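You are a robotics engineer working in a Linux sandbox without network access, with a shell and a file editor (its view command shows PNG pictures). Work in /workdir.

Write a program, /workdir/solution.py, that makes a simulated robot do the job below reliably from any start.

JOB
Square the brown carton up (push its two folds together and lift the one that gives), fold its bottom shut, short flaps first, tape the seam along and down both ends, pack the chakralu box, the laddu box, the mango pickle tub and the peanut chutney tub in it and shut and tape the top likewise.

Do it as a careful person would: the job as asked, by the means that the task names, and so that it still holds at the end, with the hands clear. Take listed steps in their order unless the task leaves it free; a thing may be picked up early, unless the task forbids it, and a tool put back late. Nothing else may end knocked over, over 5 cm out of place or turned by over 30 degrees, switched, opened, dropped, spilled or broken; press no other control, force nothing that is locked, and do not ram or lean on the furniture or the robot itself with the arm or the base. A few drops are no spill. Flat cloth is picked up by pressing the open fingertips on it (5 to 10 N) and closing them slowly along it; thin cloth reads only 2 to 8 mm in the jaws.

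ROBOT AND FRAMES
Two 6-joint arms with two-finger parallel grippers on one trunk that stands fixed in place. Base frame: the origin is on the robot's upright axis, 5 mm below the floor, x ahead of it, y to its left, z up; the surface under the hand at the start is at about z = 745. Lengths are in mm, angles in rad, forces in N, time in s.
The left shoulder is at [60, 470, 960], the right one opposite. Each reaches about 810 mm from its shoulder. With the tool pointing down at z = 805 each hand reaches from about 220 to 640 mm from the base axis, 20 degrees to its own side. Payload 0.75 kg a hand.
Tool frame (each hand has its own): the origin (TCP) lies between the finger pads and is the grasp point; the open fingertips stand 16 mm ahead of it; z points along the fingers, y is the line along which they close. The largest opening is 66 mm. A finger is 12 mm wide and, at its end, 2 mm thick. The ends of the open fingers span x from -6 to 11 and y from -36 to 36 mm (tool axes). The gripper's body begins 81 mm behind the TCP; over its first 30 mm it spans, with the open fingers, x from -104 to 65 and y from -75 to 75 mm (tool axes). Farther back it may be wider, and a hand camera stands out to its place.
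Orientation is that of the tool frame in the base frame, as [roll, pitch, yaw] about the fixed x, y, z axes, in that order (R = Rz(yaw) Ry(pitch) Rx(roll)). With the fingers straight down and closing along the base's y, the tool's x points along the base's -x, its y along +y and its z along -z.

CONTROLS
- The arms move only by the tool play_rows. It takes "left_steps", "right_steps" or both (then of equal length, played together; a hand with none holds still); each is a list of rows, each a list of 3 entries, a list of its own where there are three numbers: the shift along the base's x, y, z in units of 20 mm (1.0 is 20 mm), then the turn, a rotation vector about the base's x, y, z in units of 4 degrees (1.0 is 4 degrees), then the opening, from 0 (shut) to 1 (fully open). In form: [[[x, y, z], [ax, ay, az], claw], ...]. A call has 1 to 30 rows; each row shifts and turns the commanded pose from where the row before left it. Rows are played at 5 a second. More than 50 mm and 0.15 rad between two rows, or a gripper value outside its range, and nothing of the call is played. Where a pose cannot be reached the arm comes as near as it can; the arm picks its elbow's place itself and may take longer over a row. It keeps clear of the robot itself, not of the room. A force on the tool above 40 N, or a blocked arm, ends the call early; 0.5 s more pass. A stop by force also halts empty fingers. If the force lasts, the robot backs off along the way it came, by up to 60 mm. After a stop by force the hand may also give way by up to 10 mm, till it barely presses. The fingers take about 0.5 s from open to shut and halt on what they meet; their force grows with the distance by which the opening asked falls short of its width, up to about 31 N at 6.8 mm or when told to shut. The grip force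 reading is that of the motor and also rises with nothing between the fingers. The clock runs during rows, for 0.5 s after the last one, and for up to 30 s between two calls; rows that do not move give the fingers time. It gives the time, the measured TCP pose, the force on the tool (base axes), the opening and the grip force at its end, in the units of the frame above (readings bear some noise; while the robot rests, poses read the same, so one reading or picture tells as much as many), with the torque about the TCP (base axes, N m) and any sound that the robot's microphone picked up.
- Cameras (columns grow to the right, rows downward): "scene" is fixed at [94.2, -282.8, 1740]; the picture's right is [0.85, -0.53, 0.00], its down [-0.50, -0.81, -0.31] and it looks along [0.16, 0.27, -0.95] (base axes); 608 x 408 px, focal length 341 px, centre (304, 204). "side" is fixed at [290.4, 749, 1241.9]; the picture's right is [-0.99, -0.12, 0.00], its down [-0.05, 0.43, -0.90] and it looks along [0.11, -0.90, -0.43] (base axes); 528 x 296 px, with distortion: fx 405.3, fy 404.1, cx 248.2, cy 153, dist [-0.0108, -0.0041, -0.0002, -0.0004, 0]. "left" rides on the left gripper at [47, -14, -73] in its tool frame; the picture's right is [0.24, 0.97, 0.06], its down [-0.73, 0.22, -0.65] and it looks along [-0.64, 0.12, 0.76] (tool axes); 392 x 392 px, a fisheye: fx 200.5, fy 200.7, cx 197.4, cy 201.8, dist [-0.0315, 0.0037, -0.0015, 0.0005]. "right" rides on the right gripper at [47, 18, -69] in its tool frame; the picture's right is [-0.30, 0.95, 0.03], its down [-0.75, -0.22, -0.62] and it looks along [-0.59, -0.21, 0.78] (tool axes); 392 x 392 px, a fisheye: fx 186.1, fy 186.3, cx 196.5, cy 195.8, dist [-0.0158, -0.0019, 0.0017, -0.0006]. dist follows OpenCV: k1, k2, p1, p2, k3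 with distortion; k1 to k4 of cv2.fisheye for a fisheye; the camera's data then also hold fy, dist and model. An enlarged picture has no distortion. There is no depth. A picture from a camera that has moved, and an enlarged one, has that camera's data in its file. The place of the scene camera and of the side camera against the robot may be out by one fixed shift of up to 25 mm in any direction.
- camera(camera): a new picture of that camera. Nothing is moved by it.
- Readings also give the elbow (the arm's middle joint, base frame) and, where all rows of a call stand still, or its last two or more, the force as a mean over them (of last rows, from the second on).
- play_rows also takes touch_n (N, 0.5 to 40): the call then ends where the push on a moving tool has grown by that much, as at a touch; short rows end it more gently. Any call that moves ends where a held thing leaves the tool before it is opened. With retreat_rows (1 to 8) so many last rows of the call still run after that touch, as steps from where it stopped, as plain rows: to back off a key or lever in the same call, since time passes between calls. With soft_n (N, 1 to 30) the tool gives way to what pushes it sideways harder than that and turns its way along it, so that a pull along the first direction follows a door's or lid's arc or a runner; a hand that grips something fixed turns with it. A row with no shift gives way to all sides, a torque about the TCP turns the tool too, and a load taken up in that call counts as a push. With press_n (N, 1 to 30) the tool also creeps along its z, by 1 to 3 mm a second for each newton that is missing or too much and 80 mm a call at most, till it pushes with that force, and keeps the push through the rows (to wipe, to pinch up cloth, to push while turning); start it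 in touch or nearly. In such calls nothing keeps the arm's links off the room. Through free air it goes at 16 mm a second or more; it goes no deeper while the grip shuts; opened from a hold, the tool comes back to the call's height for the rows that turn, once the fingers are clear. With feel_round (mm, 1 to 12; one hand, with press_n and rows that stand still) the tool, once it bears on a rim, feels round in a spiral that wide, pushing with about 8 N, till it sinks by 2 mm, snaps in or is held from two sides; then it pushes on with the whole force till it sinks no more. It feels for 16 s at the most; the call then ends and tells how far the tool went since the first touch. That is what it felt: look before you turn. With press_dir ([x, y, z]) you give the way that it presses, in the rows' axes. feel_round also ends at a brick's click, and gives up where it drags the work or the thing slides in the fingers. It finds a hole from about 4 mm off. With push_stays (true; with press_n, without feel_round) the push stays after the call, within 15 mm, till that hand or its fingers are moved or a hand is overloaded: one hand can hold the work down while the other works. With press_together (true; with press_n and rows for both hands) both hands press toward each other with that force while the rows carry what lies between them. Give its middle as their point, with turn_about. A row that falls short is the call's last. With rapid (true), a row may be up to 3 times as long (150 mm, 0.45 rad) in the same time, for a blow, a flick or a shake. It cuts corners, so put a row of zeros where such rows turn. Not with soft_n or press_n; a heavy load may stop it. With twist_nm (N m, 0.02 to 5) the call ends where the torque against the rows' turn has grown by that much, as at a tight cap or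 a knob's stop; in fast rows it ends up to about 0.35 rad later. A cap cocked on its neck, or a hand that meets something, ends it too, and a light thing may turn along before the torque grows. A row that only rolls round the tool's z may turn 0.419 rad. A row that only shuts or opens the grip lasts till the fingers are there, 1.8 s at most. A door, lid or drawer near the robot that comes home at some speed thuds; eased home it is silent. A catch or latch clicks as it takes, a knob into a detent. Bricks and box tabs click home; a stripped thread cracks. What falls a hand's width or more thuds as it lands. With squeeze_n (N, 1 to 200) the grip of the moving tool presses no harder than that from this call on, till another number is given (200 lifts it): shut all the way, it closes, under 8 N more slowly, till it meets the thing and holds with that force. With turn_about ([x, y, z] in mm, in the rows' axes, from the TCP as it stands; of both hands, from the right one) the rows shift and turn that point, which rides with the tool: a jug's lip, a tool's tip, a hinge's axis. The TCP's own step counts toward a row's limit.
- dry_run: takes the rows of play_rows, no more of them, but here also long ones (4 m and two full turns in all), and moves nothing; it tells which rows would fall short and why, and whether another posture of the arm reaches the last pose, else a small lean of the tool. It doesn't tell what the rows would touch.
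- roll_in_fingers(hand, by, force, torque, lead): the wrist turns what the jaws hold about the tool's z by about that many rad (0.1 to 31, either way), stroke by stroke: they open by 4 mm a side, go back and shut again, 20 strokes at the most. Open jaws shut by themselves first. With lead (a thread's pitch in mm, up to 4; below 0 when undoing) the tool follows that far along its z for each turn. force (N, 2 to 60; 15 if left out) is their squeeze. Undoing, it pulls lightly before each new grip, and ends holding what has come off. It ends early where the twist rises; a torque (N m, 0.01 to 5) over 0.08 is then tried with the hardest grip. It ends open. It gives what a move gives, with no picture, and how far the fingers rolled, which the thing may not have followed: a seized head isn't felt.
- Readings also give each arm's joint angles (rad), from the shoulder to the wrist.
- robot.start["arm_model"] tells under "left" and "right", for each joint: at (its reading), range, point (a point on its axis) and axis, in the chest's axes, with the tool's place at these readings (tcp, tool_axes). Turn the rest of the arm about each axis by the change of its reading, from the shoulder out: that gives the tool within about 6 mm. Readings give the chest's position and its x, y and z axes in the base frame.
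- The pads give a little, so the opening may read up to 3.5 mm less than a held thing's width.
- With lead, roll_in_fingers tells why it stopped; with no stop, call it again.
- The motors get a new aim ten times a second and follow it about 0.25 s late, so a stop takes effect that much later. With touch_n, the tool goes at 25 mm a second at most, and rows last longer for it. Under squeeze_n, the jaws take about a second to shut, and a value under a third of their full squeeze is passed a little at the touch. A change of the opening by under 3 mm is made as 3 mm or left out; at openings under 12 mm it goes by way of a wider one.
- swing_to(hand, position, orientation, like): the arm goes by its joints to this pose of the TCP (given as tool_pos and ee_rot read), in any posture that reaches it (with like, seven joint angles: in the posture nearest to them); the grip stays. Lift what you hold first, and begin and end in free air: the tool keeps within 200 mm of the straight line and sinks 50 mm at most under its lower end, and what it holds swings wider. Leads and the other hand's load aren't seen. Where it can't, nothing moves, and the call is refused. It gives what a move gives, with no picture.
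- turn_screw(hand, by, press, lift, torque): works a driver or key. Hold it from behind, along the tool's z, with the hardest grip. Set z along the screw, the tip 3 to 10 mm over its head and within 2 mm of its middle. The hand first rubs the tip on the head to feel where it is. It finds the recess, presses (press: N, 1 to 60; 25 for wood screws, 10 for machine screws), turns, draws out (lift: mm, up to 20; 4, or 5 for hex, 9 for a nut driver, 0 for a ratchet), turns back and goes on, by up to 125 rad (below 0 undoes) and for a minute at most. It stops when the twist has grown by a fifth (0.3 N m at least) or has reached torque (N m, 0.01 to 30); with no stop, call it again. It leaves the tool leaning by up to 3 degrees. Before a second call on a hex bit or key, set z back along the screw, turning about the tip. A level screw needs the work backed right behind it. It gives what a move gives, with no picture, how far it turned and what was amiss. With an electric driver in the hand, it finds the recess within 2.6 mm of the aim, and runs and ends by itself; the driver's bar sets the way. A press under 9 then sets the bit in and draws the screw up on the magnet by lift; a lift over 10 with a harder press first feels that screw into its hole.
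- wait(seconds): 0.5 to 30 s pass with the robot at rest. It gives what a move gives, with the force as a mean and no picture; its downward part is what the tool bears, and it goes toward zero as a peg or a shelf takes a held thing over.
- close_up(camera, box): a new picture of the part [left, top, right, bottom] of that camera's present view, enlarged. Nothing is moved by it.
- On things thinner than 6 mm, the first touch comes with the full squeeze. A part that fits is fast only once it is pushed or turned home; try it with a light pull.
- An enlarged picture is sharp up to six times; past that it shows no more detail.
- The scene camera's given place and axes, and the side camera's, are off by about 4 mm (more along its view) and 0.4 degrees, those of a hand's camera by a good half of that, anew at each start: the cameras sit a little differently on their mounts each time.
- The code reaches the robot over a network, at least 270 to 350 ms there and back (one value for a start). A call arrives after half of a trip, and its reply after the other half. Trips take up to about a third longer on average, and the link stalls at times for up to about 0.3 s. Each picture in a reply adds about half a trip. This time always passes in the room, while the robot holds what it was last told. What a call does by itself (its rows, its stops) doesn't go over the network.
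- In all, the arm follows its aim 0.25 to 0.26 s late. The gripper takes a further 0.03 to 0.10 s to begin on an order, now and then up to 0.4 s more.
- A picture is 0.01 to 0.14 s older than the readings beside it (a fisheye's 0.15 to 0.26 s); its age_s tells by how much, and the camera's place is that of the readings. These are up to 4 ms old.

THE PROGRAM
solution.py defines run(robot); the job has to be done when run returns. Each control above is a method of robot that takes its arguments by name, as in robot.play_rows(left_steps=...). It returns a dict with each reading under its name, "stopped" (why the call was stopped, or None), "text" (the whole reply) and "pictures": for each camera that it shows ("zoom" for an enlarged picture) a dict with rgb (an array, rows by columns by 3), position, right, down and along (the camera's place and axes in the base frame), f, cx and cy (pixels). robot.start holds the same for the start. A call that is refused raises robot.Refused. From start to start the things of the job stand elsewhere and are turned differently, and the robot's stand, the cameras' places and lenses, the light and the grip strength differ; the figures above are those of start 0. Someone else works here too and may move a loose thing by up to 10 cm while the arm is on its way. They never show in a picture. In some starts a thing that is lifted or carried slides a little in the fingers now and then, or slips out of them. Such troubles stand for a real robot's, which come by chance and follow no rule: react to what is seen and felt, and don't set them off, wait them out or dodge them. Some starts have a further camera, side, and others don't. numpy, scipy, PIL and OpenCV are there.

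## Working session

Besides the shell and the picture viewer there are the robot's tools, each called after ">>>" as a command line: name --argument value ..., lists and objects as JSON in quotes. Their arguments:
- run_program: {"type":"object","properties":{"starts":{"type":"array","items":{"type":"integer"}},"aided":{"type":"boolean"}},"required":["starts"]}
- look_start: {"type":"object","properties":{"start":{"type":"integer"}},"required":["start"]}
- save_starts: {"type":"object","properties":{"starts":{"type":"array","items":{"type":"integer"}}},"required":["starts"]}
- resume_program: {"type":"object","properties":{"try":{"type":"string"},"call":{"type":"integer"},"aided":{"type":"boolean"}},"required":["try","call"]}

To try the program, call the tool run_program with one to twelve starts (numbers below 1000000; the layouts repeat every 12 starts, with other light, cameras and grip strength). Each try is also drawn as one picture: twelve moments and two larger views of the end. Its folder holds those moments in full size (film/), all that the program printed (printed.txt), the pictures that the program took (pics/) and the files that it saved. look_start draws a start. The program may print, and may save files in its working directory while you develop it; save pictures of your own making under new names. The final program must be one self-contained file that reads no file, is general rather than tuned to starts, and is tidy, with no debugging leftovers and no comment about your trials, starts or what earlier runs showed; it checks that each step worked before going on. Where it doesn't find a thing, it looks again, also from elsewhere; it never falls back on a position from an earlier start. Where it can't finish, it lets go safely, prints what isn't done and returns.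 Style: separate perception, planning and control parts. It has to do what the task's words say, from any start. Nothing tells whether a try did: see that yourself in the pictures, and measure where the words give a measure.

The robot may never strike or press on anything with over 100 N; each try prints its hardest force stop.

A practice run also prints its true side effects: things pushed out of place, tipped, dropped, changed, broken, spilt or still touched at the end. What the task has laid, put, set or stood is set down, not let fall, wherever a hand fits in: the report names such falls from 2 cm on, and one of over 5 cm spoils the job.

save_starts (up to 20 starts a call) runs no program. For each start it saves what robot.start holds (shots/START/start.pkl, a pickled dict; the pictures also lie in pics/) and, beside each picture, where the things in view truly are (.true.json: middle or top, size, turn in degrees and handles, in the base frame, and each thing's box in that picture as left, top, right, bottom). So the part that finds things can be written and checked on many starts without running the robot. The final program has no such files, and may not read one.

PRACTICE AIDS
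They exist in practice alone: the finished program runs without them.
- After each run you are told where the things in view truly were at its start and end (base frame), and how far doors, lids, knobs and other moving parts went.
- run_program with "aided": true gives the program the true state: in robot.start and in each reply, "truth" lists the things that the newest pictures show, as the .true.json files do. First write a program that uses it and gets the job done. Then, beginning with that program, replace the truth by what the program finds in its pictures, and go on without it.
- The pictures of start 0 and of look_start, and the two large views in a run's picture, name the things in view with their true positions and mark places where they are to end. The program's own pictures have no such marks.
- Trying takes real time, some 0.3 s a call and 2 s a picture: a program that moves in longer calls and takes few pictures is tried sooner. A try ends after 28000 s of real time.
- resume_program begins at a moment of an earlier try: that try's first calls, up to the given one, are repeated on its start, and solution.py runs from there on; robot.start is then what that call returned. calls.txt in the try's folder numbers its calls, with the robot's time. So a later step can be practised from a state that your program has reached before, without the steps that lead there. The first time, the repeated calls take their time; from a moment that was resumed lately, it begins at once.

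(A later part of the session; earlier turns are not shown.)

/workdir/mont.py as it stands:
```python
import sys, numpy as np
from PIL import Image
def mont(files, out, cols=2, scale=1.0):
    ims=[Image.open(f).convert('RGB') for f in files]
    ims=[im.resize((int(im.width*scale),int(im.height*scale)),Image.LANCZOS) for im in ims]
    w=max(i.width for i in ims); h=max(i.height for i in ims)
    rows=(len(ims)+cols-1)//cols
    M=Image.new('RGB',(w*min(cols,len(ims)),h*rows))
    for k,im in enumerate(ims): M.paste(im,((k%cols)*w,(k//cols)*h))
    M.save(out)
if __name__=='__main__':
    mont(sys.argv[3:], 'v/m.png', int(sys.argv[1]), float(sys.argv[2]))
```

```bash
cd /workdir && ls && ls src runs | head -120 && cat go.sh mk.sh last.sh
```

```text
__pycache__
cal.pkl
cal1.py
cal2.py
fake.py
fr.py
go.sh
last.sh
mk.sh
mont.py
ol.py
old
pics
runs
shots
solution.py
src
start0
tl.py
v
runs:
002_start1
003_start11
004_start11
005_start11
005_start4
005_start6
006_start11
007_start11
008_start11
008_start5
009_start11
010_start11
011_start11
012_start11
013_start11
014_start11
015_start11
016_start11
017_start11
018_start11
019_start11
020_start11
021_start11
022_start11
023_start11
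024_start11
025_start11
026_start11
027_start11
028_start11
029_start11
030_start11
031_start11
032_start11
033_start11
034_start11
035_start11
036_start11
037_start11
038_start11
039_start11
040_start11
041_start11
042_start11
043_start11
044_start11
045_start11
046_start11
047_start11
048_start11
049_start11

src:
cam.py
ctl.py
dev.py
e1.py
e_chain.py
e_gun.py
e_long.py
e_out.py
e_shift.py
e_short.py
e_sq.py
e_t1.py
e_tape1.py
e_tape2.py
eg.py
job.py
kin.py
model.py
plan.py
rig0.py
things.py
truth.py
#!/bin/bash
# go.sh RUN STATE CALL : builds the experiment on a saved state and checks it on the stand-in
cd /workdir; ST=runs/$1/state_$2.pkl ./mk.sh ${PARTS:-kin cam model plan things ctl job dev truth e1} && python3 fake.py $1 $3 2>&1 | tail -4; grep choose /tmp/fk/log.txt
#!/bin/bash
# [ST=runs/x/state_y.pkl] mk.sh part... : concatenates src parts into solution.py (ST embeds a saved state for resume_program)
cd /workdir; : > solution.py; for f in "$@"; do cat src/$f.py >> solution.py; printf '\n\n' >> solution.py; done
if [ -n "$ST" ]; then echo "STATE = '$(base64 -w0 $ST)'" >> solution.py; fi
python3 -m py_compile solution.py
#!/bin/bash
# last.sh [cols scale count] : log and picture montage of the newest run
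cd /workdir; R=$(ls -dt runs/* | head -1); echo $R; grep -v ^choose $R/log.txt | cut -c1-260; tail -5 $R/printed.txt
python3 mont.py ${1:-3} ${2:-1} $(ls $R/pics/*.png | grep -v /000_ | tail -${3:-24})
```

```bash
cd /workdir && wc -l src/*.py && cat src/kin.py src/cam.py src/model.py
```

```text
   47 src/cam.py
  181 src/ctl.py
   90 src/dev.py
   25 src/e1.py
    8 src/e_chain.py
   35 src/e_gun.py
   41 src/e_long.py
   19 src/e_out.py
   15 src/e_shift.py
   21 src/e_short.py
   33 src/e_sq.py
   24 src/e_t1.py
   13 src/e_tape1.py
   24 src/e_tape2.py
   15 src/eg.py
  226 src/job.py
  133 src/kin.py
   59 src/model.py
  143 src/plan.py
   80 src/rig0.py
   72 src/things.py
   28 src/truth.py
 1332 total
import itertools
import math
import numpy as np
import cv2
from scipy.spatial.transform import Rotation

HANDS = ('left', 'right')
UP = np.array([0.0, 0.0, 1.0])


def vec(*a):
    return np.array(a, float)


def unit(v):
    v = np.asarray(v, float)
    return v / np.linalg.norm(v)


def rot(axis, deg):
    return Rotation.from_rotvec(unit(axis) * math.radians(deg)).as_matrix()


def rotvec(R):
    return Rotation.from_matrix(R).as_rotvec()


def from_rotvec(w):
    return Rotation.from_rotvec(w).as_matrix()


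def tool_axes(pointing, closing):
    z = unit(pointing)
    y = unit(np.asarray(closing, float) - z * np.dot(z, closing))
    return np.column_stack([np.cross(y, z), y, z])


def _ry(a):
    c, s = math.cos(a), math.sin(a)
    return np.array([[c, 0, s], [0, 1, 0], [-s, 0, c]])


def _rz(a):
    c, s = math.cos(a), math.sin(a)
    return np.array([[c, -s, 0], [s, c, 0], [0, 0, 1]])


class Arm:
    UPPER, CRANK, FORE, HAND = 305.9, 0.1965, 300.0, 200.0
    LOW = np.array([-3.054, -1.815, 0.035, -3.054, -1.832, -3.054])
    HIGH = np.array([3.054, 1.221, 3.106, 3.054, 2.199, 3.054])

    def __init__(self, hand):
        self.side = 1.0 if hand == 'left' else -1.0
        self.shoulder = vec(60, 470 * self.side, 959.8)
        s = -self.side
        self.signs = vec(s, 1, 1, s, 1, s)

    def chain(self, q):
        a = np.asarray(q) * self.signs
        R1 = _rz(a[0])
        elbow = self.shoulder + R1 @ _ry(a[1] + self.CRANK)[:, 2] * self.UPPER
        R3 = R1 @ _ry(a[1] + a[2])
        wrist = elbow + R3[:, 2] * self.FORE
        R4 = R3 @ _rz(a[3])
        R = R4 @ _ry(a[4]) @ _rz(a[5])
        points = [self.shoulder, self.shoulder, elbow, wrist, wrist, wrist]
        axes = np.array([UP, R1[:, 1], R1[:, 1], R3[:, 2], R4[:, 1], R[:, 2]]) * self.signs[:, None]
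        return wrist + R[:, 2] * self.HAND, R, np.array(points), axes

    def frames(self, q):
        """Tool places, tool axes and elbow places for many postures at once."""
        a = q * self.signs
        upper = Rotation.from_euler('ZY', np.column_stack([a[:, 0], a[:, 1] + self.CRANK]))
        fore = Rotation.from_euler('ZY', np.column_stack([a[:, 0], a[:, 1] + a[:, 2]]))
        R = (fore * Rotation.from_euler('ZYZ', a[:, 3:])).as_matrix()
        elbow = self.shoulder + upper.apply(UP * self.UPPER)
        return elbow + fore.apply(UP * self.FORE) + R[:, :, 2] * self.HAND, R, elbow

    def fk(self, q):
        return self.chain(q)[:2]

    def jacobian(self, q):
        p, _, points, axes = self.chain(q)
        return np.vstack([np.cross(axes, p - points).T, axes.T])

    def gravity(self, q):
        """Torque (N m) of the arm's own weight about each joint."""
        _, R, points, axes = self.chain(q)
        torque = np.zeros(6)
        for weight, centre, n in ((7.85, (points[1] + 2 * points[2]) / 3, 2), (6.87, (points[2] + points[3]) / 2, 3), (8.83, points[3] + R @ vec(-12, 0, 90), 6)):
            torque[:n] += (np.cross(centre - points, -UP * weight / 1000) * axes).sum(1)[:n]
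        return torque

    def carrying(self, q, centre, weight):
        """Torque (N m) about each joint of a weight (N) at this place in the tool's frame."""
        p, R, points, axes = self.chain(q)
        return (np.cross(p + R @ centre - points, -UP * weight / 1000) * axes).sum(1)

    def solutions(self, p, R):
        w = p - R[:, 2] * self.HAND - self.shoulder
        d = np.linalg.norm(w)
        c = (d * d - self.UPPER ** 2 - self.FORE ** 2) / (2 * self.UPPER * self.FORE)
        if abs(c) > 1:
            return []
        bend = math.acos(c)
        a0 = math.atan2(w[1], w[0])
        lean = math.atan2(math.hypot(w[0], w[1]), w[2]) - math.atan2(self.FORE * math.sin(bend), self.UPPER + self.FORE * c)
        a1, a2 = lean - self.CRANK, bend + self.CRANK
        M = (_rz(a0) @ _ry(a1 + a2)).T @ R
        out = []
        for s in (1, -1):
            a4 = s * math.acos(np.clip(M[2, 2], -1, 1))
            out.append(vec(a0, a1, a2, math.atan2(s * M[1, 2], s * M[0, 2]), a4, math.atan2(s * M[2, 1], -s * M[2, 0])) * self.signs)
        return out

    def margin(self, q):
        return float(min((q - self.LOW).min(), (self.HIGH - q).min()))

    def ik(self, p, R, near):
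        sols = self.solutions(p, R)
        if not sols:
            return None
        sols = [near + (q - near + np.pi) % (2 * np.pi) - np.pi for q in sols]
        return min(sols, key=lambda q: np.abs(q - near).sum())


def joints_of(reply, hand):
    return np.delete(np.array(reply[hand + '_joint angles'], float), 2)


def pose_of(reply, hand):
    return np.array(reply[hand + '_tool_pos'], float), Rotation.from_euler('xyz', reply[hand + '_ee_rot']).as_matrix()
class View:
    def __init__(self, pic):
        self.rgb = pic.get('rgb')
        self.origin = np.array(pic['position'], float)
        u, _, vt = np.linalg.svd(np.column_stack([pic['right'], pic['down'], pic['along']]))
        self.axes = u @ vt
        self.f = vec(pic['f'], pic.get('fy', pic['f']))
        self.c = vec(pic['cx'], pic['cy'])
        self.model = pic.get('model')
        self.dist = np.array(pic.get('dist', []), float)

    def project(self, points):
        d = (np.asarray(points, float) - self.origin) @ self.axes
        k = self.dist
        if self.model == 'fisheye':
            r = np.maximum(np.hypot(d[..., 0], d[..., 1]), 1e-9)
            t = np.arctan2(r, d[..., 2])
            t2 = t * t
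            xy = d[..., :2] * (t * (1 + t2 * (k[0] + t2 * (k[1] + t2 * (k[2] + t2 * k[3])))) / r)[..., None]
        else:
            xy = d[..., :2] / np.maximum(d[..., 2:], 1e-3)
            if len(k):
                r2 = np.minimum((xy ** 2).sum(-1, keepdims=True), 2.0)
                xy = xy * (1 + r2 * (k[0] + r2 * k[1]))
        return xy * self.f + self.c

    def rays(self, pixels):
        xy = (np.asarray(pixels, float) - self.c) / self.f
        k = self.dist
        if self.model == 'fisheye':
            r = np.maximum(np.linalg.norm(xy, axis=-1, keepdims=True), 1e-9)
            t = r.copy()
            for _ in range(6):
                t2 = t * t
                t = r / (1 + t2 * (k[0] + t2 * (k[1] + t2 * (k[2] + t2 * k[3]))))
            d = np.concatenate([xy / r * np.sin(t), np.cos(t)], -1)
        else:
            if len(k):
                r2 = (xy ** 2).sum(-1, keepdims=True)
                xy = xy / (1 + r2 * (k[0] + r2 * k[1]))
            d = np.concatenate([xy, np.ones_like(xy[..., :1])], -1)
            d /= np.linalg.norm(d, axis=-1, keepdims=True)
        return d @ self.axes.T

    def on_level(self, pixels, z):
        d = self.rays(pixels)
        return self.origin + d * ((z - self.origin[2]) / d[..., 2:])
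LENGTH, WIDTH, CARD, FLAP, SLOT = 220.0, 150.0, 3.6, 76.0, 3.0
LONG_HINGE, SHORT_HINGE = 50.5, 46.5


def carton_panels(skew, flaps):
    """Panels (centre, axes, half sizes) in the carton's frame: x along the long walls, z towards the bottom.
    Walls go round as long, short, long, short; flaps[0] are those at the +z end, flaps[1] those at the -z end."""
    c, s = math.cos(math.radians(skew)), math.sin(math.radians(skew))
    a, b = vec(LENGTH, 0, 0), vec(WIDTH * c, WIDTH * s, 0)
    corners = [(-a - b) / 2, (a - b) / 2, (a + b) / 2, (b - a) / 2]
    walls, ends = [], [[], []]
    for k in range(4):
        p, q = corners[k], corners[(k + 1) % 4]
        size = WIDTH if k % 2 else LENGTH
        along = (q - p) / size
        out = vec(along[1], -along[0], 0)
        middle = (p + q) / 2 + out * CARD / 2
        hinge = SHORT_HINGE if k % 2 else LONG_HINGE
        walls.append((middle, np.column_stack([along, UP, out]), vec(size / 2, hinge, CARD / 2)))
        for e, sign in enumerate((1, -1)):
            t = math.radians(flaps[e][k])
            span = sign * UP * math.cos(t) - out * math.sin(t)
            face = sign * UP * math.sin(t) + out * math.cos(t)
            ends[e].append((middle + sign * hinge * UP + span * FLAP / 2, np.column_stack([along, span, face]), vec(size / 2 - SLOT, FLAP / 2, CARD / 2)))
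    return tuple(np.array(x) for x in zip(*(walls + ends[0] + ends[1])))


def first_hit(origin, dirs, boxes):
    """Distance along each ray to the nearest box, and that box's number."""
    centre, axes, half = boxes
    o = np.einsum('bi,bij->bj', origin - centre, axes)
    d = np.einsum('ni,bij->nbj', dirs, axes)
    d = np.where(np.abs(d) < 1e-9, 1e-9, d)
    t0, t1 = (-half - o) / d, (half - o) / d
    near, far = np.minimum(t0, t1).max(-1), np.maximum(t0, t1).min(-1)
    t = np.where((near <= far) & (far > 0), near, np.inf)
    return t.min(1), t.argmin(1)


def edge_samples(half, step):
    """Points along the long edges of every panel: panel number, place and direction in the panel's frame."""
    index, place, direction = [], [], []
    for k, h in enumerate(half):
        for a in (0, 1):
            n = max(2, int(2 * h[a] / step))
            for t in (np.arange(n) + 0.5) / n * 2 - 1:
                for side in (-1, 1):
                    for face in (-1, 1):
                        p = vec(0, 0, face)
                        p[a], p[1 - a] = t, side
                        index.append(k)
                        place.append(p * h)
                        direction.append(np.eye(3)[a])
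    return np.array(index), np.array(place), np.array(direction)


def sample(image, uv):
    uv = np.asarray(uv, np.float32) - 0.5
    return cv2.remap(image, uv[..., 0], uv[..., 1], cv2.INTER_LINEAR, borderMode=cv2.BORDER_CONSTANT)
```

```bash
cd /workdir && cat src/plan.py src/things.py
```

```text
def box(centre, axes, half):
    return np.asarray(centre, float)[None], np.asarray(axes, float)[None], np.asarray(half, float)[None]


def join(*groups):
    return tuple(np.concatenate(x) for x in zip(*groups))


def box_distance(points, boxes):
    """Signed distance from each point to the nearest of the boxes."""
    centre, axes, half = boxes
    d = np.abs((points @ axes.transpose(1, 0, 2).reshape(3, -1)).reshape(points.shape[:-1] + (-1, 3)) - np.einsum('bi,bij->bj', centre, axes)) - half
    return (np.linalg.norm(np.maximum(d, 0), axis=-1) + np.minimum(d.max(-1), 0)).min(-1)


def gripper_balls(side, width):
    """The gripper as balls (x, y, z, radius) in the tool's frame."""
    fingers = ((12, 0, 5, 3.5, 1.5), (3, -3, 8, 5, 3.5), (-10, -6, 10, 7, 6.5), (-26, -9, 12, 10.5, 10), (-46, -14, 16, 14.5, 14), (-66, -14, 16, 14.5, 14))
    balls = [(x, s * (width / 2 + y), z, r) for z, x0, x1, r, y in fingers for x in (x0, x1) for s in (-1, 1)]
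    balls += [(x, y, -87, 16) for x in (-14, 14) for y in (-61, -37, -12, 12, 37, 61)]
    balls += [(x, y, z, 17) for x, z in ((-97, -112), (-76, -121)) for y in (-8, 8)]
    balls += [(50, -16 * side, -77, 16), (-48, 0, -125, 18), (0, 0, -120, 33), (0, 0, -155, 35), (0, 0, -195, 35)]
    return np.array(balls, float)


class Room:
    """What the arms have to keep clear of, and ways round it."""
    MARGIN = 14.0

    def __init__(self, hands):
        self.hands = hands
        self.things = {'base': box((0, 0, 790), np.eye(3), (195, 700, 95))}
        self.random = np.random.default_rng(0)

    @staticmethod
    def body(hand, q, grip=None):
        """Centres (postures x balls x 3) and radii of the balls that make up an arm and its load."""
        tcp, R, elbow = hand.arm.frames(np.atleast_2d(q))
        balls = np.vstack([gripper_balls(hand.arm.side, max(hand.width, 66 * hand.grip) if grip is None else 66 * grip), hand.cargo])
        wrist = tcp - R[:, :, 2] * Arm.HAND
        links = [wrist + (elbow - wrist) * t for t in (0.12, 0.26, 0.4, 0.55, 0.7, 0.85, 1.0)] + [elbow + (hand.arm.shoulder - elbow) * t for t in (0.2, 0.4)]
        centres = np.concatenate([tcp[:, None] + balls[:, :3] @ R.transpose(0, 2, 1), np.stack(links, 1)], 1)
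        return centres + hand.base, np.r_[balls[:, 3], [40.0] * len(links)]

    def clearance(self, hand, q, skip=(), grip=None, other=None):
        """Least distance, for each posture, to the things not skipped and to the other arm."""
        centres, radii = self.body(hand, q, grip)
        gap = box_distance(centres, join(*[b for name, b in self.things.items() if name not in skip]))
        if 'arm' not in skip:
            mate = self.hands[hand is self.hands[0]]
            there, sizes = self.body(mate, mate.aim if other is None else other)
            square = (centres ** 2).sum(-1)[:, :, None] + (there ** 2).sum(-1)[:, None] - 2 * centres @ there.transpose(0, 2, 1)
            gap = np.minimum(gap, (np.sqrt(np.maximum(square, 0)) - sizes).min(-1) - 8)
        gap = (gap - radii).min(-1)
        if hand.level:
            gap = np.minimum(gap, 55 - 100 * np.abs(hand.arm.frames(np.atleast_2d(q))[1][:, 2, 2]))
        return gap

    def follow(self, hand, poses, q):
        """Joint angles along straight moves through the poses, or None if the arm cannot make them."""
        path = [q]
        for a, b in zip(poses, poses[1:]):
            w = rotvec(b[1] @ a[1].T)
            n = max(1, math.ceil(max(np.linalg.norm(b[0] - a[0]) / 20, np.linalg.norm(w) / 0.1)))
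            for k in range(1, n + 1):
                q = hand.solve(a[0] + (b[0] - a[0]) * k / n, from_rotvec(w * k / n) @ a[1], path[-1])
                if q is None or np.abs(q - path[-1]).max() > 0.45 or abs(q[4]) < 0.12:
                    return None
                path.append(q)

    def postures(self, hand, poses):
        """Every way for the arm to pass through the poses."""
        first = [q for q in hand.arm.solutions(poses[0][0] - hand.base, poses[0][1]) if hand.arm.margin(q - hand.offset) > 0.05]
        return [path for path in (self.follow(hand, poses, q) for q in first) if path is not None]

    def choose(self, hand, build, options, skip=('carton',), judge=None):
        """Of the options (arguments of build, with their costs) the one whose poses the arm passes best, and its way through them."""
        best = None
        for option, cost in sorted(options.items(), key=lambda item: item[1]):
            if best and best[0] > 22 - cost:
                break
            poses = build(*option)
            for path in self.postures(hand, poses):
                grip = poses[0][2]
                gap = judge(path) if judge else min(self.clearance(hand, path, skip + ('arm',), grip).min(), self.clearance(hand, path[0], (), grip).min())
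                ease = min(0.35, min(hand.arm.margin(q) for q in path), np.abs(path[:, 4]).min(), path[:, 2].min() - 0.6)
                score = min(gap, 12) + 30 * ease - 0.5 * np.abs(path[0] - hand.aim).sum() - cost
                if best is None or score > best[0]:
                    best = score, option, path, gap, ease
        if best is None:
            raise Failed('the %s hand cannot reach %s' % (hand.name, np.round(poses[-1][0])))
        log('choose', hand.name, best[1], 'gap %.0f ease %.2f' % best[3:], np.degrees(best[2][0]).round(), np.degrees(best[2][-1]).round())
        return best[1], best[2]

    def route(self, hand, goal):
        """Corners of a free way through the joints' space from the present aim to the goal."""
        start = hand.aim
        ends = np.minimum(self.clearance(hand, np.array([start, goal])) - 1.0, self.MARGIN)
        weight = vec(600, 600, 450, 200, 220, 120)

        def free(a, b):
            q = np.linspace(a, b, 2 + int(np.linalg.norm((b - a) * weight) / 15))
            near = np.array([np.linalg.norm((q - end) * weight, axis=1) for end in (start, goal)])
            need = np.minimum((ends[:, None] + 0.1 * near).min(0), self.MARGIN)
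            return all((self.clearance(hand, q[k::3]) >= need[k::3]).all() for k in range(min(3, len(q))))

        def shorten(path):
            out = [path[0]]
            while len(path) > 1:
                k = next((k for k in range(len(path) - 1, 1, -1) if free(path[0], path[k])), 1)
                path = path[k:]
                out.append(path[0])
            return out

        if free(start, goal):
            return [goal]
        low = np.maximum(np.minimum(start, goal) - vec(0.5, 0.8, 0.6, 0.5, 0.6, 0.4), np.maximum(Arm.LOW + 0.12, vec(-9, -0.9, 0.5, -9, -9, -9)))
        high = np.minimum(np.maximum(start, goal) + vec(0.3, 0.1, 0.6, 0.5, 0.6, 0.4), np.minimum(Arm.HIGH - 0.12, vec(9, 9, 2.6, 9, 9, 9)))
        trees = [[(start, None)], [(goal, None)]]
        for _ in range(600):
            target = self.random.uniform(low, high)
            reached = 0
            for tree in trees:
                node = min(tree, key=lambda n: np.linalg.norm((n[0] - target) * weight))
                for part in (1.0, 0.4, 0.15):
                    q = node[0] + (target - node[0]) * part
                    if free(node[0], q):
                        tree.append((q, node))
                        reached += part == 1.0
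                        break
            if reached == 2:
                halves = [[], []]
                for half, tree in zip(halves, trees):
                    node = tree[-1]
                    while node:
                        half.append(node[0])
                        node = node[1]
                path = shorten(halves[0][::-1] + halves[1][1:])
                for _ in range(2):
                    path = shorten([a + (b - a) * k / 4 for a, b in zip(path, path[1:]) for k in range(4)] + [path[-1]])[::-1]
                return path[1:]
        raise Failed('no free way for the %s arm' % hand.name)
class Frame:
    """A place with three axes."""
    TIP = vec(2.5, 0, 16)

    def __init__(self, origin, axes):
        self.origin, self.axes = np.asarray(origin, float), np.asarray(axes, float)

    @property
    def yaw(self):
        return math.degrees(math.atan2(self.axes[1, 0], self.axes[0, 0]))

    def point(self, p):
        return self.origin + np.asarray(p, float) @ self.axes.T

    def local(self, p):
        return (p - self.origin) @ self.axes

    def shifted(self, by):
        return Frame(self.origin + by, self.axes)

    def boxes(self, boxes):
        return self.point(boxes[0]), self.axes @ boxes[1], boxes[2]

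    def tool(self, tip, pointing, closing, grip=0.0):
        """The tool's pose with the middle of its fingertips at this place of the frame."""
        R = self.axes @ tool_axes(pointing, closing)
        return self.point(tip) - R @ self.TIP, R, grip


class Carton(Frame):
    def __init__(self, origin, axes, skew=90.0, flaps=((0,) * 4,) * 2):
        super().__init__(origin, axes)
        self.skew, self.flaps = skew, np.array(flaps, float)

    def solids(self):
        return self.boxes(carton_panels(self.skew, self.flaps))

    def upright(self):
        return Frame(self.origin, rot(UP, self.yaw))


class Good(Frame):
    """A box or a tub; its x runs along a box's length."""

    def __init__(self, origin, yaw, size, is_round):
        super().__init__(origin, rot(UP, yaw))
        self.size, self.is_round = np.asarray(size, float), is_round

    def solids(self):
        return box(self.origin, self.axes, self.size / 2)


class Gun(Frame):
    """The tape gun: x towards its nose, z up as it lies."""
    GRIP, ROLLER, ROLL, MASS = vec(-56, -17.5, -8), vec(141.5, -50.5, 2), vec(37, 8.5, 0), vec(20, 0, -3)
    HALF_HEIGHT, WEIGHT = 29.0, 2.5

    @classmethod
    def balls(cls):
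        handle = [(x, -17.5, 0, 19) for x in (-140, -115, -90, -65, -40)]
        roll = [(*(cls.ROLL + rot(UP, a) @ vec(28, 0, 0)), 33) for a in range(0, 360, 60)]
        nose = [(x, y, z, r) for x, y, r in ((141.5, -50.5, 13), (122, -38, 16), (100, -26, 20)) for z in (-16, 0, 16)]
        return np.array(handle + roll + nose, float)

    @classmethod
    def feet(cls):
        """The points on which it can rest."""
        return np.array([c * vec(1, 1, 0) + rot(UP, a) @ vec(r, 0, z) for c, r, z in ((cls.ROLLER, 12, -29), (cls.ROLL, 54, -26)) for a in range(0, 360, 20)])

    def solids(self):
        parts = [((-85, -17.5, 0), 0, (68, 11, 17)), (self.ROLL, 0, (50, 50, 29)), (self.ROLL, 45, (45, 45, 29)), ((118, -36, 0), -32, (42, 18, 29))]
        return self.boxes(join(*[box(c, rot(UP, a), h) for c, a, h in parts]))
```

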